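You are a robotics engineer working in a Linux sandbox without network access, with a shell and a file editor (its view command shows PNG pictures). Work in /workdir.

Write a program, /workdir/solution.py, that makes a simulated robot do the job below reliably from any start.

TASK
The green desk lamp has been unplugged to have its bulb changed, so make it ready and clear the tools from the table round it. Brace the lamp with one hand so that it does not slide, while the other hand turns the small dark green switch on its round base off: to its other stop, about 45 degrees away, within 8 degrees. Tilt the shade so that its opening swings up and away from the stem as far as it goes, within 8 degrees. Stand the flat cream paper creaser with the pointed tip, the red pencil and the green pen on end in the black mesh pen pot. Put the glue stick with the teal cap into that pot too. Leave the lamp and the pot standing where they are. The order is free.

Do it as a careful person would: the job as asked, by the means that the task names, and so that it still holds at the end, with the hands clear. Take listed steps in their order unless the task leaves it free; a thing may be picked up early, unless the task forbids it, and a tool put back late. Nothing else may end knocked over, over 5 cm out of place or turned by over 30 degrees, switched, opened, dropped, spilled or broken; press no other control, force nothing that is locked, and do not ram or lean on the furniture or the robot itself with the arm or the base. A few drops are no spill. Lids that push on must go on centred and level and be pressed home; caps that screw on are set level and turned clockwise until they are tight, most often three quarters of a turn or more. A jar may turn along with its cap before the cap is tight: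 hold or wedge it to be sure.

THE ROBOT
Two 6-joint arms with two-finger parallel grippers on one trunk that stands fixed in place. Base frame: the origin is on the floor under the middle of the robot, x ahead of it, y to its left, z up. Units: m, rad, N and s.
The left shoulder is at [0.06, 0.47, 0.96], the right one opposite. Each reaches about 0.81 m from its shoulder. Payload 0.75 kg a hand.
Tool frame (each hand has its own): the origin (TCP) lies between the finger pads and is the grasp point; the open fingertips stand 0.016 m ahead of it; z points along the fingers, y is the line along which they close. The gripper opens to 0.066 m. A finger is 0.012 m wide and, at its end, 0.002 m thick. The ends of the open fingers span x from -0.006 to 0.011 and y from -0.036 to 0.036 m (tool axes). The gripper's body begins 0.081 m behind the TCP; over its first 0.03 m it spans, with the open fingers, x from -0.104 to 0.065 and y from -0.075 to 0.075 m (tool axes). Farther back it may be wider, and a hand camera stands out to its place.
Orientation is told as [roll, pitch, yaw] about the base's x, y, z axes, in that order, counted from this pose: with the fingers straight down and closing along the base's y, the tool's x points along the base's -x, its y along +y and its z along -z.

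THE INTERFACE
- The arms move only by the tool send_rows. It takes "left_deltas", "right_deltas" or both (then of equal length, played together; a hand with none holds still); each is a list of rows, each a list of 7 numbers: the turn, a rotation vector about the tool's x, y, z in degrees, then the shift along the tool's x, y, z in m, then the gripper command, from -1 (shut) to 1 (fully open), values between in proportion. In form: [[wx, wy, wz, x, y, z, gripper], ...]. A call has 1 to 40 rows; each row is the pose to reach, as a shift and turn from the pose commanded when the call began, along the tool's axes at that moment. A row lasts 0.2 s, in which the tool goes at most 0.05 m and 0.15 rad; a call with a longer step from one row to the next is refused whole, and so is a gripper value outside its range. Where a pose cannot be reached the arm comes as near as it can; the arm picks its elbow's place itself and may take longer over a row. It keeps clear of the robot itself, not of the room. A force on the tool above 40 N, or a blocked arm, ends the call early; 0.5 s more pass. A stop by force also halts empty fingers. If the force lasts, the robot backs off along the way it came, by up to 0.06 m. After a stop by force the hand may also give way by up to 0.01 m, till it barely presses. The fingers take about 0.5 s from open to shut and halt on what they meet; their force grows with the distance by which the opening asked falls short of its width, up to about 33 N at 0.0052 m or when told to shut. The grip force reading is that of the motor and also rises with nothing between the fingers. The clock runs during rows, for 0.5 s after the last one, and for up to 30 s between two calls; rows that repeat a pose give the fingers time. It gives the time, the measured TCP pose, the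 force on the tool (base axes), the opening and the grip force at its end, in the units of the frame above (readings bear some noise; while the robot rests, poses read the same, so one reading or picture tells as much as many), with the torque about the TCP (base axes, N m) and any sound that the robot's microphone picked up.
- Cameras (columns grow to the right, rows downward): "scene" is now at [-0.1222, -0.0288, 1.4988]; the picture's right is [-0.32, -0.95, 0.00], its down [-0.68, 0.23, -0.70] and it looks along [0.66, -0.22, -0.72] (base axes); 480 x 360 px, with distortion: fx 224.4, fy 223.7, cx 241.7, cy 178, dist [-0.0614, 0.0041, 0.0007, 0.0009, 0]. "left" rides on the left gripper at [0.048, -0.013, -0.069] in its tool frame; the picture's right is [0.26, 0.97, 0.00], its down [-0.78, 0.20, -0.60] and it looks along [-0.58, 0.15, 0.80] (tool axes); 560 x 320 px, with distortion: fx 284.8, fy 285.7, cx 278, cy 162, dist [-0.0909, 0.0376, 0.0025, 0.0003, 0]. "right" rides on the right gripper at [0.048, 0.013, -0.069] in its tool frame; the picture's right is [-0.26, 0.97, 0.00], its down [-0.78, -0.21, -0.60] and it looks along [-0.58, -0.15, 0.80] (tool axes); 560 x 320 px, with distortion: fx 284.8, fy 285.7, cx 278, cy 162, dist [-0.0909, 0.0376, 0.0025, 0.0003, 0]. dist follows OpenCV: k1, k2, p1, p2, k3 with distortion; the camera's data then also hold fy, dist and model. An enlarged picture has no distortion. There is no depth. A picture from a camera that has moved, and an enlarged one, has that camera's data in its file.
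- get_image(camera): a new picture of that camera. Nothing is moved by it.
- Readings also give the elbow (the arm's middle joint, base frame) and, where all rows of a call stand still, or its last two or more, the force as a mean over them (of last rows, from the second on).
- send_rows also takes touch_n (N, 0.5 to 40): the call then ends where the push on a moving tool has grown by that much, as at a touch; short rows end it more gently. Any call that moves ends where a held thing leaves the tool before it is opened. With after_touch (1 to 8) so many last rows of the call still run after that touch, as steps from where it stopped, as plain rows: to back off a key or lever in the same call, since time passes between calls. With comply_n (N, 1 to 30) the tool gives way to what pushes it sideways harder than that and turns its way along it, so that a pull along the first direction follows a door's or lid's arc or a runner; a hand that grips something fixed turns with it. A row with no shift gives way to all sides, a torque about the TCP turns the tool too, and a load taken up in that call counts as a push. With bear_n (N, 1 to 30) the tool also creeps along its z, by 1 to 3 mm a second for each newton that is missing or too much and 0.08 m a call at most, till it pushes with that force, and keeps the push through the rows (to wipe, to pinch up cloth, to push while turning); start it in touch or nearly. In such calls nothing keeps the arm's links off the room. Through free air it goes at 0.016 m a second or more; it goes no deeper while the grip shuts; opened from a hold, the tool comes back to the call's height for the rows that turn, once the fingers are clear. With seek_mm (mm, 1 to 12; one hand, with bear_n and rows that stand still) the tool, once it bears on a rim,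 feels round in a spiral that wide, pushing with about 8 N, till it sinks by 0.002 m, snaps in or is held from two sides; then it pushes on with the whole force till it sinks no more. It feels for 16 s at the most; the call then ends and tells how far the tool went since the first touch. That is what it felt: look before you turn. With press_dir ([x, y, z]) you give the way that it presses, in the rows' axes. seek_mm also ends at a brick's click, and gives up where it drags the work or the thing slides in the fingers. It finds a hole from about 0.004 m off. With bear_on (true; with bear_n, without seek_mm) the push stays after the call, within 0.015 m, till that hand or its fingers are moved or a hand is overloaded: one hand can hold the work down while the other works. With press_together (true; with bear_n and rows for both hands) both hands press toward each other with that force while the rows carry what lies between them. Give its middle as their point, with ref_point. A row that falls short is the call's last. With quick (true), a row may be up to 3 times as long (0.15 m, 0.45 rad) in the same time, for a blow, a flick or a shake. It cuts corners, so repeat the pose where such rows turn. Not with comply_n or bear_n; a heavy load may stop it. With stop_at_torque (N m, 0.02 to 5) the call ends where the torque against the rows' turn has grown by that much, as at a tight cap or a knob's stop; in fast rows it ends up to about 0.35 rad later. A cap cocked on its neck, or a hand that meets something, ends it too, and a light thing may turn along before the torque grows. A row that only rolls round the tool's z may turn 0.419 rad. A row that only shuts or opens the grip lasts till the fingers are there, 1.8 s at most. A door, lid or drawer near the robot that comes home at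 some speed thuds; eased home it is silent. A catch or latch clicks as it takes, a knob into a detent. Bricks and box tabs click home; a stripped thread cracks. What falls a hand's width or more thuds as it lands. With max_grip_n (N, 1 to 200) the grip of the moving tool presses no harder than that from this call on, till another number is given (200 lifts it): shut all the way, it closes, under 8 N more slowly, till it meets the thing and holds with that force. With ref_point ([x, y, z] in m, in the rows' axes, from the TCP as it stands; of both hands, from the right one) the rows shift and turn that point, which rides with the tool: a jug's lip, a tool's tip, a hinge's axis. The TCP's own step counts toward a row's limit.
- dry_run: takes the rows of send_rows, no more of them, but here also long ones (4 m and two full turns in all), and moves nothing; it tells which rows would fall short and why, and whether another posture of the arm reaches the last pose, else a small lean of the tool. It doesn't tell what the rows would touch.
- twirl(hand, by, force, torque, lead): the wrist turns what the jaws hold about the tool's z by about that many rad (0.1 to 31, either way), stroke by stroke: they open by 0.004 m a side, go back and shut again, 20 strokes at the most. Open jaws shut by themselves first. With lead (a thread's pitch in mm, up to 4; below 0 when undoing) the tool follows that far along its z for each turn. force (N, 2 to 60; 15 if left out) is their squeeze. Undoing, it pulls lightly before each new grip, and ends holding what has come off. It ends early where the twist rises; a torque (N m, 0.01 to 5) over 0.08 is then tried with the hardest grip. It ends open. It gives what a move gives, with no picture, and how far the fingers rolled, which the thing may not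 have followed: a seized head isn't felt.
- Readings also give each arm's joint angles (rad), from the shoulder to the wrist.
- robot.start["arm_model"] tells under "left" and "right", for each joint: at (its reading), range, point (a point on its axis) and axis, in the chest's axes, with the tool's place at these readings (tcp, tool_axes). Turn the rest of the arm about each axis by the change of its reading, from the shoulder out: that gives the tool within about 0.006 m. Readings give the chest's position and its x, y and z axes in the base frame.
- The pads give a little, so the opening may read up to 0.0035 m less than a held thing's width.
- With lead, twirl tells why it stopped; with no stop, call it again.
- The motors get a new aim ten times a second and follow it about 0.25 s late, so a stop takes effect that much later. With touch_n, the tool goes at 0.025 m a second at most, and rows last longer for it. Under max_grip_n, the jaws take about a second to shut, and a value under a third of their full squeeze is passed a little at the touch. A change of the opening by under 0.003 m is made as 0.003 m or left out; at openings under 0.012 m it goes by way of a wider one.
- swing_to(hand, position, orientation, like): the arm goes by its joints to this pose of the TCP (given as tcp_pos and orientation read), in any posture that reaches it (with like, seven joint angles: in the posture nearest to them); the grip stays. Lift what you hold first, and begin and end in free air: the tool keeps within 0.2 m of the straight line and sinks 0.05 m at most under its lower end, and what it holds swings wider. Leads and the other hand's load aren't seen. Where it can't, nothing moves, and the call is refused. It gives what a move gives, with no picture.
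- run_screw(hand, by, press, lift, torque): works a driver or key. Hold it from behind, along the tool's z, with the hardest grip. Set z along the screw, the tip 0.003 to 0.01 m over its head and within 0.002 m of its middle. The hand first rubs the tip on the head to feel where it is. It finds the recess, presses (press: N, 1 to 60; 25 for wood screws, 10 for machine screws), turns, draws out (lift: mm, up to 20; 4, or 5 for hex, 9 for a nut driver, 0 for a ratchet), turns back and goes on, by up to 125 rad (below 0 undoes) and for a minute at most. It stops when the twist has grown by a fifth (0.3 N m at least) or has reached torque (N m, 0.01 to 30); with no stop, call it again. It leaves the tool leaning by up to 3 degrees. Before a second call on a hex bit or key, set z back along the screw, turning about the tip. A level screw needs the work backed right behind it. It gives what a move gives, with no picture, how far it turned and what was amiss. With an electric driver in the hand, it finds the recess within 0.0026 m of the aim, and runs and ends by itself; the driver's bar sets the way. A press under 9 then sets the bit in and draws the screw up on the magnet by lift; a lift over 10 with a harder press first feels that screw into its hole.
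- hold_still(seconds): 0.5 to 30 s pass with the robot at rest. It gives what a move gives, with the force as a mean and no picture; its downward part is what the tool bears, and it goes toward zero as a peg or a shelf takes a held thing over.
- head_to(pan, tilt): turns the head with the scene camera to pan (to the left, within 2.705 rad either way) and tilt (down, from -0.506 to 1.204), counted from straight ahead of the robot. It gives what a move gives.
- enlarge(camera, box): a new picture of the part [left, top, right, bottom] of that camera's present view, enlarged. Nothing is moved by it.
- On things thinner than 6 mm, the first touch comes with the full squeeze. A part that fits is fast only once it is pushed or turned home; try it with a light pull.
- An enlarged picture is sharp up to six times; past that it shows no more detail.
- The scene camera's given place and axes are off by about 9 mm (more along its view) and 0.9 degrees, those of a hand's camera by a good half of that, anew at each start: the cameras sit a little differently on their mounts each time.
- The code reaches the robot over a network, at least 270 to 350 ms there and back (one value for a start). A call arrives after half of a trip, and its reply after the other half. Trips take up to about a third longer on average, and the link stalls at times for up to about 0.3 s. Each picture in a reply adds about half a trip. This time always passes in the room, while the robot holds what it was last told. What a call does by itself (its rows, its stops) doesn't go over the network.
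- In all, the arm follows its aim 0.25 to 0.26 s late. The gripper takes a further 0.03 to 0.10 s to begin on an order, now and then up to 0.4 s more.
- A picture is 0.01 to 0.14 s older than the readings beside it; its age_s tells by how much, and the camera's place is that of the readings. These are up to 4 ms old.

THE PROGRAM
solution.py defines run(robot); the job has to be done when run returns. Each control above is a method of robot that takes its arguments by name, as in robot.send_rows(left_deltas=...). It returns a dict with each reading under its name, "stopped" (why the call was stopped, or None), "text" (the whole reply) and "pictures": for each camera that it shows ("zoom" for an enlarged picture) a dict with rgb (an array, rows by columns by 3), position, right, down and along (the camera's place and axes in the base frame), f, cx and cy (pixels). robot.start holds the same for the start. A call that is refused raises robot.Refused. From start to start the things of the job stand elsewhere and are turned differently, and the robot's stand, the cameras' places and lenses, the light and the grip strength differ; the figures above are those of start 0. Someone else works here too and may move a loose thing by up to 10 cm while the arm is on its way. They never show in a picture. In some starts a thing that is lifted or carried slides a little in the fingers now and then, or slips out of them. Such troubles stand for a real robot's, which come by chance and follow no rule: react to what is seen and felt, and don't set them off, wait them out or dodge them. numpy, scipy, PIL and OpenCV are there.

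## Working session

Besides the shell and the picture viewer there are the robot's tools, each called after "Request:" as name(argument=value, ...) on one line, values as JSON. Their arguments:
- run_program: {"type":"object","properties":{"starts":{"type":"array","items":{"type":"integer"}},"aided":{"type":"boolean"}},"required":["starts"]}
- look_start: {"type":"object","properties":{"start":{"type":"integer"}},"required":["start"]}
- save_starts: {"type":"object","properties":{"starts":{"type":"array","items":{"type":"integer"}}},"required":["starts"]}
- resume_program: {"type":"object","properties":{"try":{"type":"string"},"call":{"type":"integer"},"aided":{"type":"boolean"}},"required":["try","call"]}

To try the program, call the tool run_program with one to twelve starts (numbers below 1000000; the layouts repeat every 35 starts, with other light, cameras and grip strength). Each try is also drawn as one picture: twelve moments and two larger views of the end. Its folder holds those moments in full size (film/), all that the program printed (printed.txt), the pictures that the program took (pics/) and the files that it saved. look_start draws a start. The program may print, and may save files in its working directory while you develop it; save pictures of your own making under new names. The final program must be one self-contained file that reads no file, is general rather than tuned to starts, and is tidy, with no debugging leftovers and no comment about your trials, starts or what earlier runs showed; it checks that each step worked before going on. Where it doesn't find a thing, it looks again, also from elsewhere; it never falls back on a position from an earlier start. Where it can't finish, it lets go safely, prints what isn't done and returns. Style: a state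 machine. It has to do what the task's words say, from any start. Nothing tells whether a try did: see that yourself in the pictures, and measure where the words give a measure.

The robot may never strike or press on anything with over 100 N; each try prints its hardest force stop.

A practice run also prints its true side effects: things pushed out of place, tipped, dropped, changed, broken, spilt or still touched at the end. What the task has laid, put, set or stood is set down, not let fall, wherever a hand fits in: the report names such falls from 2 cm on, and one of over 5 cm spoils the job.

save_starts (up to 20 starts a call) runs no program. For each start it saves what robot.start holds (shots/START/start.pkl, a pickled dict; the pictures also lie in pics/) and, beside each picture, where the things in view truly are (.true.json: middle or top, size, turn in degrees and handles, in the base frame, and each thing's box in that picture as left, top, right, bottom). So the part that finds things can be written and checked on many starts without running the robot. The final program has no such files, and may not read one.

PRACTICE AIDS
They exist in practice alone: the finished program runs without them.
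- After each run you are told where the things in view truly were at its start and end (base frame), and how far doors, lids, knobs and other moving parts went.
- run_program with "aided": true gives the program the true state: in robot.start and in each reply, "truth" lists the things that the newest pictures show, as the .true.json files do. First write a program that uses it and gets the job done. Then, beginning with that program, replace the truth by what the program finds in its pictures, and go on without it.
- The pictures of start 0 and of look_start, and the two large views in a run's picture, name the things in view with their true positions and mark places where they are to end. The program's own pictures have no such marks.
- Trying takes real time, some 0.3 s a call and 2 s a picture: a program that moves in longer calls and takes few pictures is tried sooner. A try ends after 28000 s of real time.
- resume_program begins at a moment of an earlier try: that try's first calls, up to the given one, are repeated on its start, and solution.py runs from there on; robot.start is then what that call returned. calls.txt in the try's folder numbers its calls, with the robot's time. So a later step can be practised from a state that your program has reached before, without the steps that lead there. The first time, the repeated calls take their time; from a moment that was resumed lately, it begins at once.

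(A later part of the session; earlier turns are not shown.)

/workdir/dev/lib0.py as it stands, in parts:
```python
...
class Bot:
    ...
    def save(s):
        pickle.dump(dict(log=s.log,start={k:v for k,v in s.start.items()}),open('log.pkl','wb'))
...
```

Request:
run_program(starts=[245,246,247,248,249,250,251,252,253,254,255,256])

```text
start 245: the program ran to its end; ended at 833 s after 274 calls; force stops 0; side effects: none; picture: runs/035_start245/film.png
truly, at the start (base frame, m): green desk lamp middle [0.53, -0.03, 0.939], turned -90.0 degrees; lamp switch middle [0.512, 0.039, 0.79], turned to 45.0 degrees (shut 0.0, open 45.0); lamp shade middle [0.492, -0.05, 1.063], turned to 0.1 degrees (shut -35.0, open 20.0); bone folder middle [0.522, -0.172, 0.752], turned 163.0 degrees; pen pot middle [0.44, 0.14, 0.799], turned 108.0 degrees; pencil middle [0.321, 0.111, 0.754], turned 112.0 degrees; pen middle [0.353, -0.069, 0.755], turned 175.0 degrees; glue stick middle [0.411, -0.014, 0.798], turned 170.0 degrees
truly, at the end (base frame, m): green desk lamp middle [0.529, -0.031, 0.939], turned -91.0 degrees; lamp switch middle [0.505, 0.044, 0.782], turned to -0.0 degrees (shut 0.0, open 45.0); lamp shade middle [0.463, -0.049, 1.094], turned to -33.3 degrees (shut -35.0, open 20.0); bone folder middle [0.441, 0.119, 0.836], turned -50.0 degrees; pen pot middle [0.44, 0.14, 0.799], turned 108.0 degrees; pencil middle [0.42, 0.147, 0.828], turned -157.0 degrees; pen middle [0.441, 0.135, 0.814], turned -61.0 degrees; glue stick middle [0.458, 0.14, 0.802], turned -69.0 degrees
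truly, parts that move: lamp switch turns from 0 (shut) to 45 (open) degrees: 45 at the start, 0 to 45 on the way, -0 at the end; lamp shade turns from -35 (shut) to 20 (open) degrees: 0.1 at the start, -35 to 0.7 on the way, -33.3 at the end; glue gun switch slides from 0 (shut) to 7 (open) mm: 0 at the start, 0 to 0 on the way, 0 at the end
Setback in enter: the pen did not pass the pot's mouth freely.
Setback in take: the right arm was stopped: stopped in row 9 (right hand): the held thing left the tool; the commanded pose is now the measured one.
The job is done.

start 246: the program ran to its end; ended at 753 s after 271 calls; force stops 0; side effects: none; picture: runs/035_start246/film.png
truly, at the start (base frame, m): green desk lamp middle [0.469, -0.044, 0.939], turned -171.0 degrees; lamp switch middle [0.535, -0.015, 0.79], turned to 45.0 degrees (shut 0.0, open 45.0); lamp shade middle [0.443, -0.01, 1.063], turned to 0.0 degrees (shut -35.0, open 20.0); bone folder middle [0.458, -0.267, 0.752], turned -76.0 degrees; pen pot middle [0.372, 0.276, 0.799], turned 96.0 degrees; pencil middle [0.329, 0.158, 0.754], turned 17.0 degrees; pen middle [0.358, 0.092, 0.755], turned -172.0 degrees; glue stick middle [0.332, -0.014, 0.798], turned 167.0 degrees
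truly, at the end (base frame, m): green desk lamp middle [0.468, -0.044, 0.939], turned -171.0 degrees; lamp switch middle [0.537, -0.007, 0.782], turned to -0.0 degrees (shut 0.0, open 45.0); lamp shade middle [0.438, 0.018, 1.095], turned to -34.7 degrees (shut -35.0, open 20.0); bone folder middle [0.392, 0.27, 0.827], turned -151.0 degrees; pen pot middle [0.372, 0.276, 0.799], turned 96.0 degrees; pencil middle [0.364, 0.273, 0.832], turned 79.0 degrees; pen middle [0.366, 0.273, 0.813], turned -137.0 degrees; glue stick middle [0.349, 0.279, 0.802], turned -48.0 degrees
truly, parts that move: lamp switch turns from 0 (shut) to 45 (open) degrees: 45 at the start, 0 to 45 on the way, -0 at the end; lamp shade turns from -35 (shut) to 20 (open) degrees: 0 at the start, -35 to 0.6 on the way, -34.7 at the end; glue gun trigger slides from 0 (shut) to 12 (open) mm: -0 at the start, -0 to -0 on the way, -0 at the end; glue gun switch slides from 0 (shut) to 7 (open) mm: 0 at the start, 0 to 0 on the way, 0 at the end
Setback in take: the fingers missed the paper creaser.
The job is done.

start 247: the program ran to its end; ended at 824 s after 284 calls; force stops 0; side effects: none; picture: runs/035_start247/film.png
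truly, at the start (base frame, m): green desk lamp middle [0.58, -0.03, 0.939], turned -90.0 degrees; lamp shade middle [0.542, -0.05, 1.063], turned to 0.1 degrees (shut -35.0, open 20.0); bone folder middle [0.519, -0.294, 0.752], turned -157.0 degrees; pen pot middle [0.508, 0.257, 0.799], turned 99.0 degrees; pencil middle [0.405, 0.169, 0.754], turned 120.0 degrees; pen middle [0.349, -0.038, 0.755], turned -73.0 degrees; glue stick middle [0.468, -0.079, 0.798], turned 4.0 degrees
truly, at the end (base frame, m): green desk lamp middle [0.581, -0.031, 0.939], turned -91.0 degrees; lamp switch middle [0.557, 0.044, 0.782], turned to -0.0 degrees (shut 0.0, open 45.0); lamp shade middle [0.514, -0.049, 1.094], turned to -33.5 degrees (shut -35.0, open 20.0); bone folder middle [0.494, 0.26, 0.828], turned 31.0 degrees; pen pot middle [0.508, 0.257, 0.799], turned 99.0 degrees; pencil middle [0.517, 0.274, 0.828], turned 100.0 degrees; pen middle [0.512, 0.255, 0.813], turned 135.0 degrees; glue stick middle [0.507, 0.235, 0.803], turned 39.0 degrees
truly, parts that move: lamp shade turns from -35 (shut) to 20 (open) degrees: 0.1 at the start, -35 to 0.8 on the way, -33.5 at the end; lamp switch turns from 0 (shut) to 45 (open) degrees: 45 at the start, 0 to 45 on the way, -0 at the end
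The job is done.

start 248: the program ran to its end; ended at 739 s after 259 calls; force stops 0; side effects: none; picture: runs/035_start248/film.png
truly, at the start (base frame, m): green desk lamp middle [0.506, -0.047, 0.939], turned -2.0 degrees; lamp switch middle [0.436, -0.062, 0.79], turned to 45.0 degrees (shut 0.0, open 45.0); lamp shade middle [0.524, -0.085, 1.063], turned to 0.0 degrees (shut -35.0, open 20.0); bone folder middle [0.485, -0.286, 0.752], turned -107.0 degrees; pen pot middle [0.496, 0.248, 0.799], turned 10.0 degrees; pencil middle [0.299, 0.256, 0.754], turned 87.0 degrees; pen middle [0.383, 0.096, 0.755], turned -28.0 degrees; glue stick middle [0.337, -0.059, 0.798], turned -98.0 degrees
truly, at the end (base frame, m): green desk lamp middle [0.507, -0.047, 0.939], turned -1.0 degrees; lamp switch middle [0.432, -0.072, 0.782], turned to -0.0 degrees (shut 0.0, open 45.0); lamp shade middle [0.526, -0.114, 1.095], turned to -34.7 degrees (shut -35.0, open 20.0); bone folder middle [0.497, 0.228, 0.829], turned 104.0 degrees; pen pot middle [0.497, 0.248, 0.799], turned 10.0 degrees; pencil middle [0.482, 0.228, 0.829], turned -77.0 degrees; pen middle [0.502, 0.248, 0.813], turned 133.0 degrees; glue stick middle [0.514, 0.259, 0.803], turned -2.0 degrees
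truly, parts that move: lamp switch turns from 0 (shut) to 45 (open) degrees: 45 at the start, 0 to 45 on the way, -0 at the end; lamp shade turns from -35 (shut) to 20 (open) degrees: 0 at the start, -35 to 0.8 on the way, -34.7 at the end; glue gun switch slides from 0 (shut) to 7 (open) mm: 0 at the start, 0 to 0 on the way, 0 at the end; glue gun trigger slides from 0 (shut) to 12 (open) mm: -0 at the start, -0 to -0 on the way, -0 at the end
The job is done.

start 249: the program ran to its end; ended at 809 s after 278 calls; force stops 0; side effects: none; picture: runs/035_start249/film.png
truly, at the start (base frame, m): green desk lamp middle [0.547, -0.035, 0.941], turned 135.0 degrees; lamp shade middle [0.559, 0.005, 1.062], turned to 2.5 degrees (shut -35.0, open 20.0); bone folder middle [0.536, -0.206, 0.752], turned 169.0 degrees; pen pot middle [0.446, 0.203, 0.799], turned -104.0 degrees; pencil middle [0.379, 0.286, 0.754], turned -89.0 degrees; pen middle [0.299, -0.056, 0.755], turned -103.0 degrees; glue stick middle [0.382, -0.158, 0.798], turned -94.0 degrees
truly, at the end (base frame, m): green desk lamp middle [0.544, -0.032, 0.941], turned 138.0 degrees; lamp shade middle [0.576, 0.033, 1.096], turned to -34.7 degrees (shut -35.0, open 20.0); bone folder middle [0.439, 0.181, 0.831], turned 86.0 degrees; pen pot middle [0.446, 0.203, 0.799], turned -104.0 degrees; pencil middle [0.449, 0.225, 0.828], turned -147.0 degrees; pen middle [0.451, 0.2, 0.812], turned 131.0 degrees; glue stick middle [0.463, 0.212, 0.802], turned -127.0 degrees
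truly, parts that move: lamp shade turns from -35 (shut) to 20 (open) degrees: 2.5 at the start, -35 to 2.9 on the way, -34.7 at the end; lamp switch turns from 0 (shut) to 45 (open) degrees: 45 at the start, 0 to 45 on the way, -0 at the end; glue gun trigger slides from 0 (shut) to 12 (open) mm: -0 at the start, -0 to -0 on the way, -0 at the end; glue gun switch slides from 0 (shut) to 7 (open) mm: 0 at the start, 0 to 0 on the way, 0 at the end
The job is done.

start 250: the program ran to its end; ended at 790 s after 280 calls; force stops 0; side effects: none; picture: runs/035_start250/film.png
truly, at the start (base frame, m): green desk lamp middle [0.59, -0.047, 0.939], turned -5.0 degrees; lamp shade middle [0.606, -0.086, 1.063], turned to 0.0 degrees (shut -35.0, open 20.0); bone folder middle [0.462, -0.276, 0.752], turned 91.0 degrees; pen pot middle [0.517, 0.349, 0.799], turned 12.0 degrees; pencil middle [0.381, 0.317, 0.754], turned -68.0 degrees; pen middle [0.362, 0.074, 0.755], turned 110.0 degrees; glue stick middle [0.461, -0.102, 0.798], turned 0.0 degrees
truly, at the end (base frame, m): green desk lamp middle [0.589, -0.047, 0.939], turned 1.0 degrees; lamp switch middle [0.515, -0.074, 0.782], turned to -0.0 degrees (shut 0.0, open 45.0); lamp shade middle [0.61, -0.114, 1.095], turned to -34.7 degrees (shut -35.0, open 20.0); bone folder middle [0.505, 0.342, 0.828], turned -13.0 degrees; pen pot middle [0.517, 0.349, 0.799], turned 12.0 degrees; pencil middle [0.539, 0.342, 0.83], turned 32.0 degrees; pen middle [0.51, 0.347, 0.813], turned 171.0 degrees; glue stick middle [0.509, 0.365, 0.802], turned -176.0 degrees
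truly, parts that move: lamp shade turns from -35 (shut) to 20 (open) degrees: 0 at the start, -35 to 0.7 on the way, -34.7 at the end; lamp switch turns from 0 (shut) to 45 (open) degrees: 45 at the start, 0 to 45 on the way, -0 at the end; glue gun trigger slides from 0 (shut) to 12 (open) mm: -0 at the start, -0 to -0 on the way, -0 at the end
The job is done.

start 251: the program ran to its end; ended at 859 s after 299 calls; force stops 0; side effects: none; picture: runs/035_start251/film.png
truly, at the start (base frame, m): green desk lamp middle [0.544, -0.055, 0.939], turned 163.0 degrees; lamp switch middle [0.615, -0.058, 0.79], turned to 45.0 degrees (shut 0.0, open 45.0); lamp shade middle [0.536, -0.013, 1.063], turned to 0.1 degrees (shut -35.0, open 20.0); bone folder middle [0.452, -0.321, 0.752], turned 95.0 degrees; pen pot middle [0.49, 0.275, 0.799], turned 45.0 degrees; pencil middle [0.323, 0.246, 0.754], turned 90.0 degrees; pen middle [0.341, 0.051, 0.755], turned 27.0 degrees; glue stick middle [0.306, -0.21, 0.798], turned 50.0 degrees
truly, at the end (base frame, m): green desk lamp middle [0.543, -0.056, 0.939], turned 163.0 degrees; lamp switch middle [0.622, -0.053, 0.782], turned to -0.0 degrees (shut 0.0, open 45.0); lamp shade middle [0.544, 0.014, 1.095], turned to -34.7 degrees (shut -35.0, open 20.0); bone folder middle [0.504, 0.269, 0.829], turned -151.0 degrees; pen pot middle [0.49, 0.275, 0.799], turned 45.0 degrees; pencil middle [0.47, 0.26, 0.83], turned 91.0 degrees; pen middle [0.484, 0.284, 0.813], turned -120.0 degrees; glue stick middle [0.506, 0.286, 0.803], turned 61.0 degrees
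truly, parts that move: lamp switch turns from 0 (shut) to 45 (open) degrees: 45 at the start, 0 to 45 on the way, -0 at the end; lamp shade turns from -35 (shut) to 20 (open) degrees: 0.1 at the start, -35 to 1 on the way, -34.7 at the end; glue gun trigger slides from 0 (shut) to 12 (open) mm: -0 at the start, -0 to -0 on the way, -0 at the end; glue gun switch slides from 0 (shut) to 7 (open) mm: 0 at the start, 0 to 0 on the way, 0 at the end
The job is done.

start 252: the program ran to its end; ended at 824 s after 289 calls; force stops 0; side effects: none; picture: runs/035_start252/film.png
truly, at the start (base frame, m): green desk lamp middle [0.58, 0.02, 0.939], turned -90.0 degrees; lamp shade middle [0.542, 0.0, 1.063], turned to 0.1 degrees (shut -35.0, open 20.0); bone folder middle [0.557, -0.263, 0.752], turned 83.0 degrees; pen pot middle [0.557, 0.177, 0.799], turned -169.0 degrees; pencil middle [0.429, 0.303, 0.754], turned 144.0 degrees; pen middle [0.403, 0.076, 0.755], turned 109.0 degrees; glue stick middle [0.465, -0.064, 0.798], turned -109.0 degrees
truly, at the end (base frame, m): green desk lamp middle [0.577, 0.017, 0.939], turned -75.0 degrees; lamp switch middle [0.532, 0.082, 0.782], turned to -0.0 degrees (shut 0.0, open 45.0); lamp shade middle [0.518, -0.019, 1.095], turned to -34.3 degrees (shut -35.0, open 20.0); bone folder middle [0.56, 0.164, 0.829], turned -71.0 degrees; pen pot middle [0.557, 0.177, 0.799], turned -169.0 degrees; pencil middle [0.536, 0.18, 0.828], turned -147.0 degrees; pen middle [0.551, 0.163, 0.817], turned -81.0 degrees; glue stick middle [0.58, 0.178, 0.803], turned -139.0 degrees
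truly, parts that move: lamp shade turns from -35 (shut) to 20 (open) degrees: 0.1 at the start, -35 to 0.7 on the way, -34.3 at the end; lamp switch turns from 0 (shut) to 45 (open) degrees: 45 at the start, 0 to 45 on the way, -0 at the end
The job is done.

start 253: the program ran to its end; ended at 756 s after 265 calls; force stops 0; side effects: none; picture: runs/035_start253/film.png
truly, at the start (base frame, m): green desk lamp middle [0.531, 0.005, 0.939], turned -176.0 degrees; lamp switch middle [0.599, 0.028, 0.79], turned to 45.0 degrees (shut 0.0, open 45.0); lamp shade middle [0.508, 0.041, 1.063], turned to 0.1 degrees (shut -35.0, open 20.0); bone folder middle [0.447, -0.242, 0.752], turned -151.0 degrees; pen pot middle [0.456, 0.353, 0.799], turned 145.0 degrees; pencil middle [0.34, 0.15, 0.754], turned -124.0 degrees; pen middle [0.329, -0.025, 0.755], turned -94.0 degrees; glue stick middle [0.409, -0.06, 0.798], turned -109.0 degrees
truly, at the end (base frame, m): green desk lamp middle [0.528, 0.005, 0.939], turned -176.0 degrees; lamp switch middle [0.601, 0.037, 0.782], turned to -0.0 degrees (shut 0.0, open 45.0); lamp shade middle [0.504, 0.07, 1.095], turned to -34.6 degrees (shut -35.0, open 20.0); bone folder middle [0.454, 0.331, 0.837], turned -146.0 degrees; pen pot middle [0.456, 0.353, 0.799], turned 145.0 degrees; pencil middle [0.477, 0.355, 0.828], turned -38.0 degrees; pen middle [0.454, 0.349, 0.813], turned 54.0 degrees; glue stick middle [0.438, 0.356, 0.803], turned -149.0 degrees
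truly, parts that move: lamp switch turns from 0 (shut) to 45 (open) degrees: 45 at the start, 0 to 45 on the way, -0 at the end; lamp shade turns from -35 (shut) to 20 (open) degrees: 0.1 at the start, -35 to 0.7 on the way, -34.6 at the end; glue gun switch slides from 0 (shut) to 7 (open) mm: 0 at the start, 0 to 0 on the way, 0 at the end
The job is done.

start 254: the program ran to its end; ended at 796 s after 282 calls; force stops 0; side effects: none; picture: runs/035_start254/film.png
truly, at the start (base frame, m): green desk lamp middle [0.53, -0.03, 0.939], turned -90.0 degrees; lamp shade middle [0.492, -0.05, 1.063], turned to 0.1 degrees (shut -35.0, open 20.0); bone folder middle [0.463, -0.255, 0.752], turned -133.0 degrees; pen pot middle [0.478, 0.254, 0.799], turned 21.0 degrees; pencil middle [0.335, 0.082, 0.754], turned -117.0 degrees; pen middle [0.327, -0.051, 0.755], turned 32.0 degrees; glue stick middle [0.438, -0.155, 0.798], turned 20.0 degrees
truly, at the end (base frame, m): green desk lamp middle [0.531, -0.032, 0.939], turned -91.0 degrees; lamp switch middle [0.506, 0.044, 0.782], turned to -0.0 degrees (shut 0.0, open 45.0); lamp shade middle [0.463, -0.05, 1.095], turned to -34.4 degrees (shut -35.0, open 20.0); bone folder middle [0.479, 0.237, 0.829], turned 141.0 degrees; pen pot middle [0.478, 0.254, 0.799], turned 21.0 degrees; pencil middle [0.449, 0.258, 0.837], turned 35.0 degrees; pen middle [0.483, 0.251, 0.814], turned -63.0 degrees; glue stick middle [0.496, 0.266, 0.802], turned -177.0 degrees
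truly, parts that move: lamp shade turns from -35 (shut) to 20 (open) degrees: 0.1 at the start, -35 to 0.8 on the way, -34.4 at the end; lamp switch turns from 0 (shut) to 45 (open) degrees: 45 at the start, 0 to 45 on the way, -0 at the end
The job is done.

start 255: the program ran to its end; ended at 817 s after 283 calls; force stops 0; side effects: none; picture: runs/035_start255/film.png
truly, at the start (base frame, m): green desk lamp middle [0.519, -0.068, 0.939], turned -147.0 degrees; lamp shade middle [0.482, -0.047, 1.063], turned to 0.1 degrees (shut -35.0, open 20.0); bone folder middle [0.485, -0.297, 0.752], turned 115.0 degrees; pen pot middle [0.433, 0.238, 0.799], turned -80.0 degrees; pencil middle [0.378, 0.149, 0.754], turned -170.0 degrees; pen middle [0.351, 0.006, 0.755], turned 103.0 degrees; glue stick middle [0.399, -0.253, 0.798], turned -18.0 degrees
truly, at the end (base frame, m): green desk lamp middle [0.517, -0.069, 0.939], turned -147.0 degrees; lamp shade middle [0.464, -0.024, 1.094], turned to -33.9 degrees (shut -35.0, open 20.0); bone folder middle [0.447, 0.226, 0.83], turned 77.0 degrees; pen pot middle [0.433, 0.238, 0.799], turned -80.0 degrees; pencil middle [0.441, 0.26, 0.83], turned 21.0 degrees; pen middle [0.423, 0.239, 0.814], turned -125.0 degrees; glue stick middle [0.431, 0.218, 0.803], turned -133.0 degrees
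truly, parts that move: lamp shade turns from -35 (shut) to 20 (open) degrees: 0.1 at the start, -35 to 0.7 on the way, -33.9 at the end; lamp switch turns from 0 (shut) to 45 (open) degrees: 45 at the start, 0 to 45 on the way, -0 at the end; glue gun trigger slides from 0 (shut) to 12 (open) mm: -0 at the start, -0 to -0 on the way, -0 at the end; glue gun switch slides from 0 (shut) to 7 (open) mm: 0 at the start, 0 to 0 on the way, 0 at the end
The job is done.

start 256: the program ran to its end; ended at 779 s after 276 calls; force stops 0; side effects: none; picture: runs/035_start256/film.png
truly, at the start (base frame, m): green desk lamp middle [0.463, -0.016, 0.939], turned 175.0 degrees; lamp shade middle [0.447, 0.023, 1.063], turned to 0.1 degrees (shut -35.0, open 20.0); bone folder middle [0.373, -0.237, 0.752], turned 31.0 degrees; pen pot middle [0.412, 0.349, 0.799], turned -161.0 degrees; pencil middle [0.341, 0.234, 0.754], turned 179.0 degrees; pen middle [0.264, 0.135, 0.755], turned 112.0 degrees; glue stick middle [0.25, -0.076, 0.798], turned 72.0 degrees
truly, at the end (base frame, m): green desk lamp middle [0.463, -0.016, 0.939], turned 175.0 degrees; lamp switch middle [0.539, 0.003, 0.782], turned to -0.0 degrees (shut 0.0, open 45.0); lamp shade middle [0.45, 0.052, 1.095], turned to -34.7 degrees (shut -35.0, open 20.0); bone folder middle [0.397, 0.347, 0.825], turned -4.0 degrees; pen pot middle [0.412, 0.349, 0.799], turned -161.0 degrees; pencil middle [0.436, 0.344, 0.829], turned -135.0 degrees; pen middle [0.399, 0.329, 0.822], turned 31.0 degrees; glue stick middle [0.409, 0.372, 0.802], turned -124.0 degrees
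truly, parts that move: lamp shade turns from -35 (shut) to 20 (open) degrees: 0.1 at the start, -35 to 0.7 on the way, -34.7 at the end; lamp switch turns from 0 (shut) to 45 (open) degrees: 45 at the start, 0 to 45 on the way, -0 at the end; glue gun trigger slides from 0 (shut) to 12 (open) mm: -0 at the start, -0 to -0 on the way, -0 at the end; glue gun switch slides from 0 (shut) to 7 (open) mm: 0 at the start, 0 to 0 on the way, 0 at the end
Setback in insert: the pencil did not go down into the pot.
The job is done.
```

View /workdir/runs/035_start252/film.png

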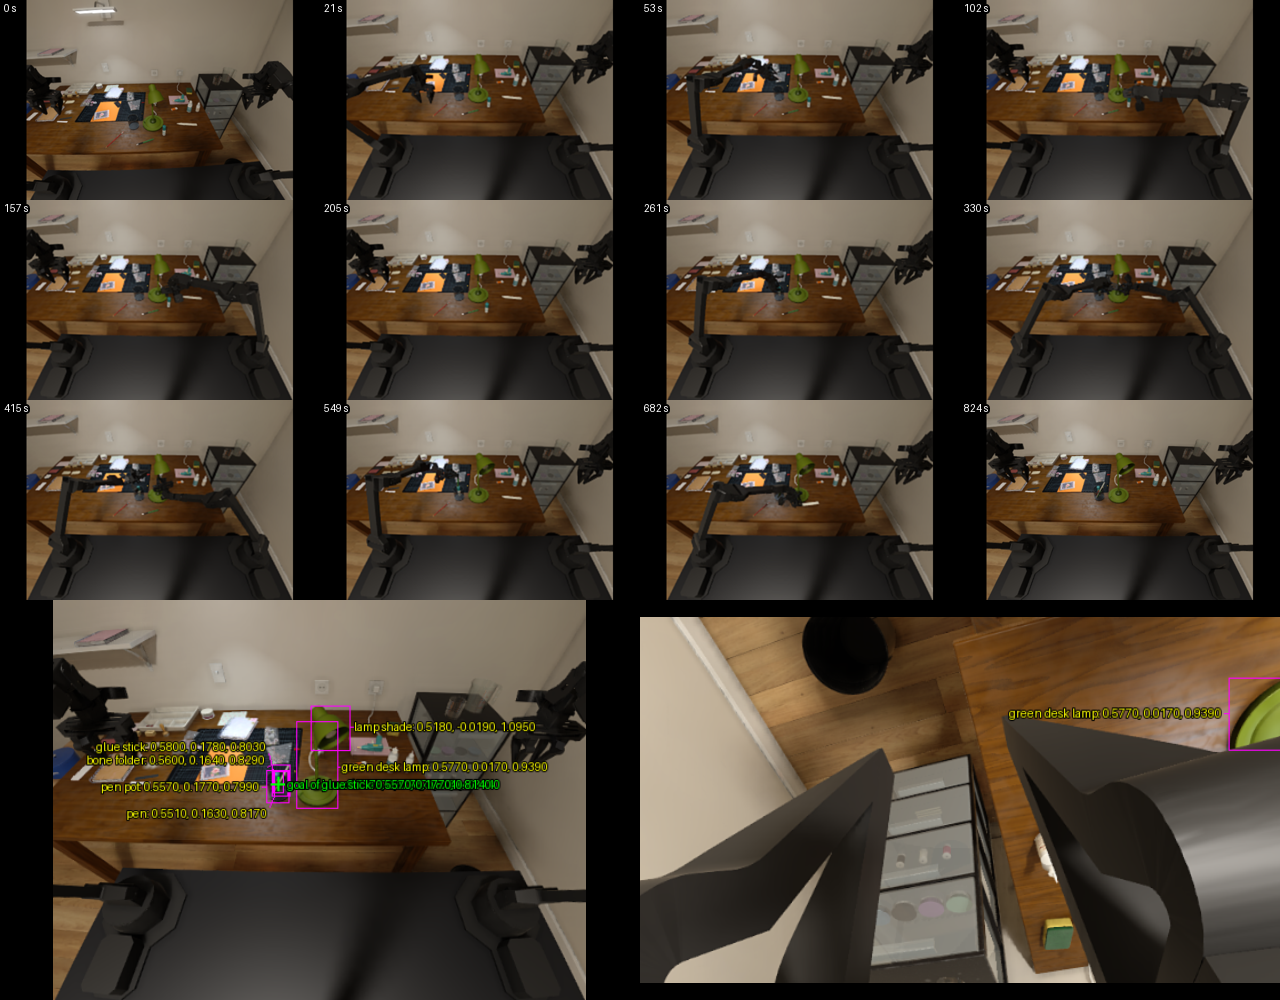

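```bash
cd /workdir; ls runs/035_start252 runs/035_start252/film; ls runs/035_start252/pics | tr '\n' ' '; cat dev/setb.py
```

```text
runs/035_start252:
calls.txt
film
film.png
pics
printed.txt
solution.py

runs/035_start252/film:
00_0s.png
01_21s.png
02_53s.png
03_102s.png
04_157s.png
05_205s.png
06_261s.png
07_330s.png
08_415s.png
09_549s.png
10_682s.png
11_824s.png
000_left.json 000_left.png 000_right.json 000_right.png 000_scene.json 000_scene.png 007_scene.json 007_scene.png 008_zoom.json 008_zoom.png 009_zoom.json 009_zoom.png 010_zoom.json 010_zoom.png 011_zoom.json 011_zoom.png 012_zoom.json 012_zoom.png 013_zoom.json 013_zoom.png 014_zoom.json 014_zoom.png 015_zoom.json 015_zoom.png 016_zoom.json 016_zoom.png 018_zoom.json 018_zoom.png 021_left.json 021_left.png 022_left.json 022_left.png 026_right.json 026_right.png 027_right.json 027_right.png 031_zoom.json 031_zoom.png 032_zoom.json 032_zoom.png 033_zoom.json 033_zoom.png 036_left.json 036_left.png 040_left.json 040_left.png 045_right.json 045_right.png 050_right.json 050_right.png 054_zoom.json 054_zoom.png 055_zoom.json 055_zoom.png 056_zoom.json 056_zoom.png 057_zoom.json 057_zoom.png 064_right.json 064_right.png 065_zoom.json 065_zoom.png 073_right.json 073_right.png 074_zoom.json 074_zoom.png 077_right.json 077_right.png 078_zoom.json 078_zoom.png 089_zoom.json 089_zoom.png 090_zoom.json 090_zoom.png 091_zoom.json 091_zoom.png 095_left.json 095_left.png 096_zoom.json 096_zoom.png 102_left.json 102_left.png 103_zoom.json 103_zoom.png 106_left.json 106_left.png 107_zoom.json 107_zoom.png 110_left.json 110_left.png 111_zoom.json 111_zoom.png 114_left.json 114_left.png 115_zoom.json 115_zoom.png 122_left.json 122_left.png 124_zoom.json 124_zoom.png 125_zoom.json 125_zoom.png 126_zoom.json 126_zoom.png 127_zoom.json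 127_zoom.png 131_right.json 131_right.png 132_zoom.json 132_zoom.png 139_left.json 139_left.png 140_zoom.json 140_zoom.png 151_left.json 151_left.png 153_zoom.json 153_zoom.png 158_zoom.json 158_zoom.png 159_zoom.json 159_zoom.png 160_zoom.json 160_zoom.png 165_right.json 165_right.png 166_zoom.json 166_zoom.png 173_left.json 173_left.png 174_zoom.json 174_zoom.png 184_left.json 184_left.png 186_zoom.json 186_zoom.png 194_left.json 194_left.png 197_zoom.json 197_zoom.png 198_zoom.json 198_zoom.png 199_zoom.json 199_zoom.png 200_zoom.json 200_zoom.png 203_left.json 203_left.png 204_zoom.json 204_zoom.png 213_left.json 213_left.png 214_zoom.json 214_zoom.png 216_left.json 216_left.png 217_zoom.json 217_zoom.png 222_left.json 222_left.png 223_zoom.json 223_zoom.png 225_left.json 225_left.png 226_zoom.json 226_zoom.png 232_left.json 232_left.png 235_zoom.json 235_zoom.png 236_zoom.json 236_zoom.png 237_zoom.json 237_zoom.png 238_zoom.json 238_zoom.png 239_zoom.json 239_zoom.png 240_zoom.json 240_zoom.png 243_right.json 243_right.png 244_zoom.json 244_zoom.png 253_right.json 253_right.png 254_zoom.json 254_zoom.png 256_right.json 256_right.png 257_zoom.json 257_zoom.png 264_zoom.json 264_zoom.png 265_zoom.json 265_zoom.png 266_zoom.json 266_zoom.png 269_left.json 269_left.png 270_zoom.json 270_zoom.png 277_left.json 277_left.png 278_zoom.json 278_zoom.png 280_left.json 280_left.png 281_zoom.json 281_zoom.png 284_left.json 284_left.png 285_zoom.json 285_zoom.png 287_left.json 287_left.png 288_zoom.json 288_zoom.png 295_left.json 295_left.png 297_zoom.json 297_zoom.png 298_zoom.json 298_zoom.png 299_zoom.json 299_zoom.png 300_zoom.json 300_zoom.png 304_left.json 304_left.png 305_zoom.json 305_zoom.png 310_left.json 310_left.png 311_zoom.json 311_zoom.png 313_left.json 313_left.png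 314_zoom.json 314_zoom.png 317_left.json 317_left.png 318_zoom.json 318_zoom.png 320_left.json 320_left.png 321_zoom.json 321_zoom.png 328_left.json 328_left.png 330_zoom.json 330_zoom.png 331_zoom.json 331_zoom.png 332_zoom.json 332_zoom.png 333_zoom.json 333_zoom.png import glob,os,sys
from PIL import Image, ImageDraw
rows=[]
for r in sys.argv[1:]:
    calls=[l.split() for l in open(f'/workdir/runs/{r}/calls.txt')]
    pics=[p for p in sorted(os.path.basename(p) for p in glob.glob(f'/workdir/runs/{r}/pics/*.png')) if not p.startswith('000')]
    pc=[int(c[0]) for c in calls if c[3] in('get_image','enlarge')]
    hs=[int(c[0]) for c in calls if c[3]=='hold_still']
    for h,msg in zip(hs,open(f'/workdir/runs/{r}/printed.txt')):
        b=[p for c,p in zip(pc,pics) if c<h][-2:]; a=[p for c,p in zip(pc,pics) if c>h][:2]
        print(r,h,msg.strip(),b,a); print('    ',' '.join(f'{c[0]}:{c[1]}:{c[3][:4]}' for c in calls[h-9:h+3])); rows.append((r,b+a))
H=270
W=Image.new('RGB',(473+3*360,H*len(rows)))
for j,(r,names) in enumerate(rows):
    x=0
    for n in names:
        im=Image.open(f'/workdir/runs/{r}/pics/{n}').convert('RGB'); s=H/im.height
        im=im.resize((int(im.width*s),H)); ImageDraw.Draw(im).text((4,4),r[4:]+' '+n,fill='yellow'); W.paste(im,(x,j*H)); x+=im.width
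W.save('/tmp/setb.png')
```

```bash
cd /workdir && python - <<'E'
from PIL import Image, ImageDraw
r='runs/035_start252/pics/'
N=['132_zoom','140_zoom','153_zoom','166_zoom','174_zoom','160_zoom','186_zoom','200_zoom','139_left','151_left','173_left','184_left']
W=Image.new('RGB',(1440,810))
for k,n in enumerate(N):
    im=Image.open(r+n+'.png').convert('RGB'); im.thumbnail((360,270)); im=im.point(lambda v:255*(v/255)**.7); ImageDraw.Draw(im).text((4,4),n,fill='yellow'); W.paste(im,(360*(k%4),270*(k//4)))
W.save('/tmp/a.png')
E
python dev/setb.py 035_start245 035_start256 035_start246 | cut -c1-200
```

```text
035_start245 162 Setback in enter: the pen did not pass the pot's mouth freely. ['194_left.png', '195_zoom.png'] ['199_left.png', '200_zoom.png']
     154:459.1:enla 155:471.1:send 156:471.4:get_ 157:472.5:enla 158:475.6:send 159:478.5:send 160:478.8:get_ 161:479.9:enla 162:483.1:hold 163:485.9:send 164:488.9:send 165:489.3:get_
035_start245 198 Setback in take: the right arm was stopped: stopped in row 9 (right hand): the held thing left the tool; the commanded pose is now the measured one. ['227_right.png', '228_zoom.png'] 
     190:574.2:get_ 191:575.2:enla 192:578.5:send 193:580.3:send 194:582.2:send 195:584.4:send 196:586.3:send 197:589.2:send 198:591.0:hold 199:599.9:send 200:601.0:send 201:602.1:swin
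035_start256 250 Setback in insert: the pencil did not go down into the pot. ['291_left.png', '292_zoom.png'] ['298_left.png', '299_zoom.png']
     242:695.4:enla 243:699.0:send 244:701.8:send 245:702.1:get_ 246:703.0:enla 247:709.3:send 248:709.6:get_ 249:710.5:enla 250:713.9:hold 251:718.9:send 252:730.0:send 253:733.0:send
035_start246 178 Setback in take: the fingers missed the paper creaser. ['208_right.png', '209_zoom.png'] ['217_zoom.png', '218_zoom.png']
     170:478.3:enla 171:489.4:send 172:494.6:send 173:495.0:get_ 174:495.9:enla 175:499.4:send 176:502.0:send 177:503.9:send 178:505.7:hold 179:508.9:send 180:514.1:send 181:514.5:enla
```

View /tmp/a.png

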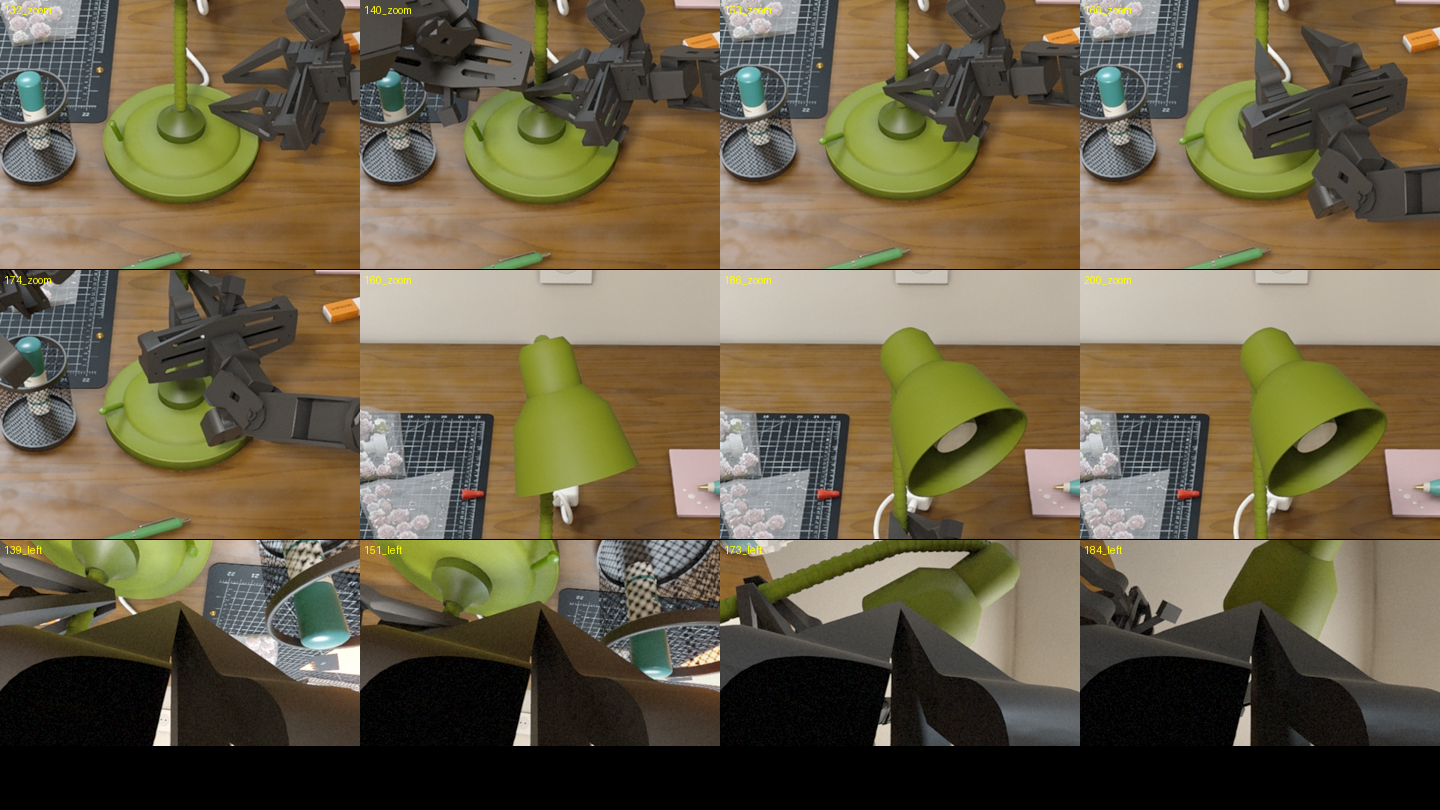

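View /tmp/setb.png

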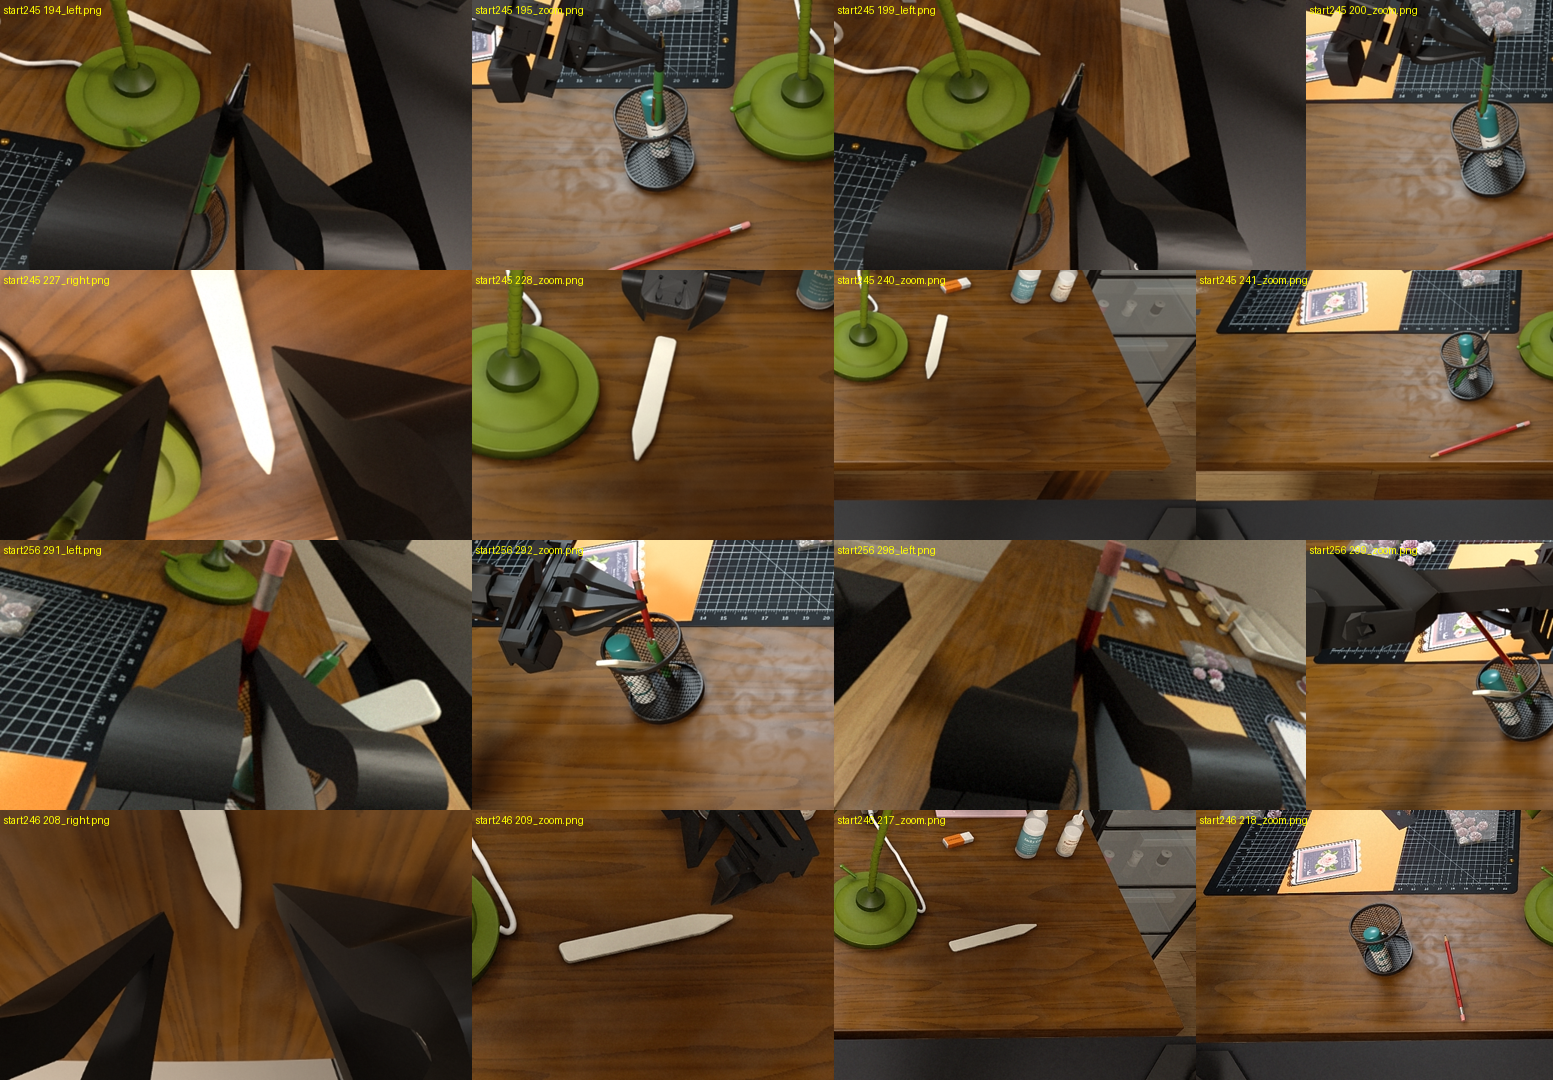

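```bash
cd /workdir && cat dev/lampmoves.py; cat src/*.py dev/rec.py > solution.py; sed -n 1,248p src/30_things.py | grep -n "class Lamp" -A75 | head -120
```

```text
import sys,pickle,glob,re
import numpy as np
# how the lamp, the pot and other things moved, by state
for r in sorted(glob.glob(f'/workdir/runs/{sys.argv[1]}*')):
    D=pickle.load(open(r+'/log.pkl','rb')); st=[(int(l.split()[0][1:]),' '.join(l.split()[2:4])) for l in open(r+'/notes.txt') if ' == ' in l]
    last={}; out=[]
    for k,e in enumerate(D['log']):
        for t in e['reply'].get('truth',[]):
            if t['name'] not in('green desk lamp','pen pot'): continue
            n=t['name'][-4:].strip(); s=[s for c,s in st if c<=k][-1]; p=np.r_[np.array(t['centre'][:2])*1000,t['yaw']]
            if n in last and np.abs(p-last[n]).max()>0:
                d=p-last[n]; d[2]=(d[2]+180)%360-180
                if out and out[-1][:2]==[n,s]: out[-1][2]+=d
                else: out.append([n,s,d,k+1])
            last[n]=p
    print(r[-9:],'; '.join(f"{n} #{k} {s} {d.round().astype(int).tolist()}".replace(', ',',') for n,s,d,k in out if np.abs(d).max()>1.5))
125:class Lamp:
126-    """The desk lamp. Its own x points the way the shade swings; angles count from the stops to reach."""
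127-
128-    STEM = np.array([(0, 0, 55), (-3.5, 0.3, 133), (-13.4, 1.7, 203), (-22.9, 5, 263), (-25.1, 4.2, 303),
129-                     (-17.1, 2.7, 348)])
130-    SHADE = np.array([(0, 19.8), (40.2, 23.8), (58.5, 40.8), (72.2, 44), (113.2, 53.9)])
131-    LEVER = np.array([(0, 2.8), (39, 3.7)])
132-    # For each moving part: its pivot, its axis, and its own axes (z along the part) when at the stop.
133-    HINGES = {"shade": (np.array([0, 0, 0.375]), np.array([0, 1.0, 0]),
134-                        about_y(-0.611) @ about_z(0.497) @ about_y(np.pi - 0.602)),
135-              "switch": (np.array([0.013, -0.0663, 0.024]), heading(-2.182), about_z(-0.611) @ about_y(1.083))}
136-    BASE = np.r_[circle(1, 85.5, LAMP_GREEN, 20, 40), circle(13.5, 85.5, LAMP_GREEN, 20, 40)]
137-    STALK = np.concatenate([flanks(a, b, 6, LAMP_GREEN, 4) for a, b in zip(STEM, STEM[1:])])
138-    OUTLINES = {"shade": np.concatenate([circle(t, r, LAMP_GREEN, 15, n) for (t, r), n in zip(SHADE[::2], (12, 24, 48))]
139-                                        + [flanks(t * UP, u * UP, (r, s), LAMP_GREEN, 6)
140-                                           for (t, r), (u, s) in (SHADE[:2], SHADE[3:])]),
141-                "switch": np.r_[flanks(2 * UP, 36 * UP, (2.6, 3.5), DARK_GREEN, 10),
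142-                                outline_rows([39 * UP], DARK_GREEN, 6, outward=UP)]}
143-
144-    def __init__(self):
145-        self.place, self.found = np.zeros(5), False
146-        self.angles = {"shade": np.radians(36), "switch": np.radians(45)}
147-
148-    def frame(self, place=None):
149-        """A place holds x, y, yaw and a tilt about x and y: the stiff cord may prop up one side of the base."""
150-        place = self.place if place is None else place
151-        tilt = place[..., 3:5] @ np.eye(3)[:2]
152-        origin = place[..., :3] * [1, 1, 0] + np.multiply.outer(TABLE + 0.0855 * length(tilt), UP)
153-        return origin, turn(tilt) @ about_z(place[..., 2])
154-
155-    def part_frame(self, part, angle=None, place=None):
156-        origin, axes = self.frame(place)
157-        pivot, axis, at_stop = self.HINGES[part]
158-        angle = self.angles[part] if angle is None else angle
159-        return origin + axes @ pivot, axes @ turn(np.multiply.outer(angle, axis)) @ at_stop
160-
161-    def hinge(self, part):
162-        return self.frame()[1] @ self.HINGES[part][1]
163-
164-    def part_cones(self, part, angle=None):
165-        origin, axes = self.part_frame(part, angle)
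166-        profile = (self.SHADE if part == "shade" else self.LEVER) / 1000
167-        return [(origin + t * axes[:, 2], origin + u * axes[:, 2], r, s)
168-                for (t, r), (u, s) in zip(profile, profile[1:])]
169-
170-    def base_cones(self):
171-        origin, axes = self.frame()
172-        layers = (0, 0.0135, 0.0855, 0.0855), (0.0135, 0.025, 0.0855, 0.062), (0.025, 0.058, 0.027, 0.012)
173-        return [(origin + low * axes[:, 2], origin + high * axes[:, 2], r, s) for low, high, r, s in layers]
174-
175-    def stem_cones(self):
176-        origin, axes = self.frame()
177-        points = origin + self.STEM @ axes.T / 1000
178-        return [(a, b, 0.006, 0.006) for a, b in zip(points, points[1:])]
179-
180-    def cones(self):
181-        return self.base_cones() + self.stem_cones() + self.part_cones("shade") + self.part_cones("switch")
182-
183-    def score(self, views, trials, reach):
184-        """Trials hold a place and the angle of the shade."""
185-        place = trials[:, :5]
186-        return (likeness(views, self.BASE, *self.frame(place), reach)
187-                + likeness(views, self.STALK, *self.frame(place), reach)
188-                + likeness(views, self.OUTLINES["shade"], *self.part_frame("shade", trials[:, 5], place), 1.5 * reach)
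189-                + likeness(views, self.OUTLINES["switch"], *self.part_frame("switch", None, place), reach)
190-                - 2 * length(place[:, 3:]))
191-
192-    def find(self, views):
193-        """Look for its base wherever the first view shows its colour. Tells whether it was found."""
194-        centres = spots(views[0], LAMP_GREEN, TABLE + 0.02, 6)
195-        if len(centres) == 0:
196-            return False
197-        centre = search(lambda xy, reach: likeness(views[:1], self.BASE, on_table(xy), np.eye(3), 2 * reach),
198-                        centres[:, :2], [0.004] * 2, 1)
199-        if evidence(views[:1], self.BASE, at_height(centre, TABLE), np.eye(3), 0.008)[0] < 0.4:
200-            return False
```

Request:
run_program(starts=[252,250], aided=true)

```text
start 252: the program ran to its end; ended at 821 s after 284 calls; force stops 0; side effects: none; picture: runs/036_start252/film.png
truly, at the start (base frame, m): green desk lamp middle [0.58, 0.02, 0.939], turned -90.0 degrees; lamp shade middle [0.542, 0.0, 1.063], turned to 0.1 degrees (shut -35.0, open 20.0); bone folder middle [0.557, -0.263, 0.752], turned 83.0 degrees; pen pot middle [0.557, 0.177, 0.799], turned -169.0 degrees; pencil middle [0.429, 0.303, 0.754], turned 144.0 degrees; pen middle [0.403, 0.076, 0.755], turned 109.0 degrees; glue stick middle [0.465, -0.064, 0.798], turned -109.0 degrees
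truly, at the end (base frame, m): green desk lamp middle [0.58, 0.018, 0.939], turned -83.0 degrees; lamp switch middle [0.545, 0.089, 0.782], turned to -0.0 degrees (shut 0.0, open 45.0); lamp shade middle [0.516, -0.009, 1.095], turned to -34.7 degrees (shut -35.0, open 20.0); bone folder middle [0.561, 0.19, 0.828], turned -152.0 degrees; pen pot middle [0.557, 0.177, 0.799], turned -169.0 degrees; pencil middle [0.558, 0.177, 0.834], turned 59.0 degrees; pen middle [0.561, 0.173, 0.814], turned -75.0 degrees; glue stick middle [0.58, 0.18, 0.802], turned 166.0 degrees
truly, parts that move: lamp shade turns from -35 (shut) to 20 (open) degrees: 0.1 at the start, -35 to 0.9 on the way, -34.7 at the end; lamp switch turns from 0 (shut) to 45 (open) degrees: 45 at the start, 0 to 45 on the way, -0 at the end
The job is done.

start 250: the program ran to its end; ended at 802 s after 284 calls; force stops 0; side effects: none; picture: runs/036_start250/film.png
truly, at the start (base frame, m): green desk lamp middle [0.59, -0.047, 0.939], turned -5.0 degrees; lamp shade middle [0.606, -0.086, 1.063], turned to 0.0 degrees (shut -35.0, open 20.0); bone folder middle [0.462, -0.276, 0.752], turned 91.0 degrees; pen pot middle [0.517, 0.349, 0.799], turned 12.0 degrees; pencil middle [0.381, 0.317, 0.754], turned -68.0 degrees; pen middle [0.362, 0.074, 0.755], turned 110.0 degrees; glue stick middle [0.461, -0.102, 0.798], turned 0.0 degrees
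truly, at the end (base frame, m): green desk lamp middle [0.591, -0.048, 0.939], turned 0.0 degrees; lamp switch middle [0.517, -0.073, 0.782], turned to -0.0 degrees (shut 0.0, open 45.0); lamp shade middle [0.611, -0.114, 1.095], turned to -34.7 degrees (shut -35.0, open 20.0); bone folder middle [0.508, 0.347, 0.827], turned 33.0 degrees; pen pot middle [0.518, 0.349, 0.799], turned 12.0 degrees; pencil middle [0.493, 0.357, 0.833], turned 14.0 degrees; pen middle [0.53, 0.332, 0.821], turned -31.0 degrees; glue stick middle [0.541, 0.346, 0.802], turned 2.0 degrees
truly, parts that move: lamp shade turns from -35 (shut) to 20 (open) degrees: 0 at the start, -35 to 0.7 on the way, -34.7 at the end; lamp switch turns from 0 (shut) to 45 (open) degrees: 45 at the start, 0 to 45 on the way, -0 at the end; glue gun trigger slides from 0 (shut) to 12 (open) mm: -0 at the start, -0 to -0 on the way, -0 at the end
The job is done.
```

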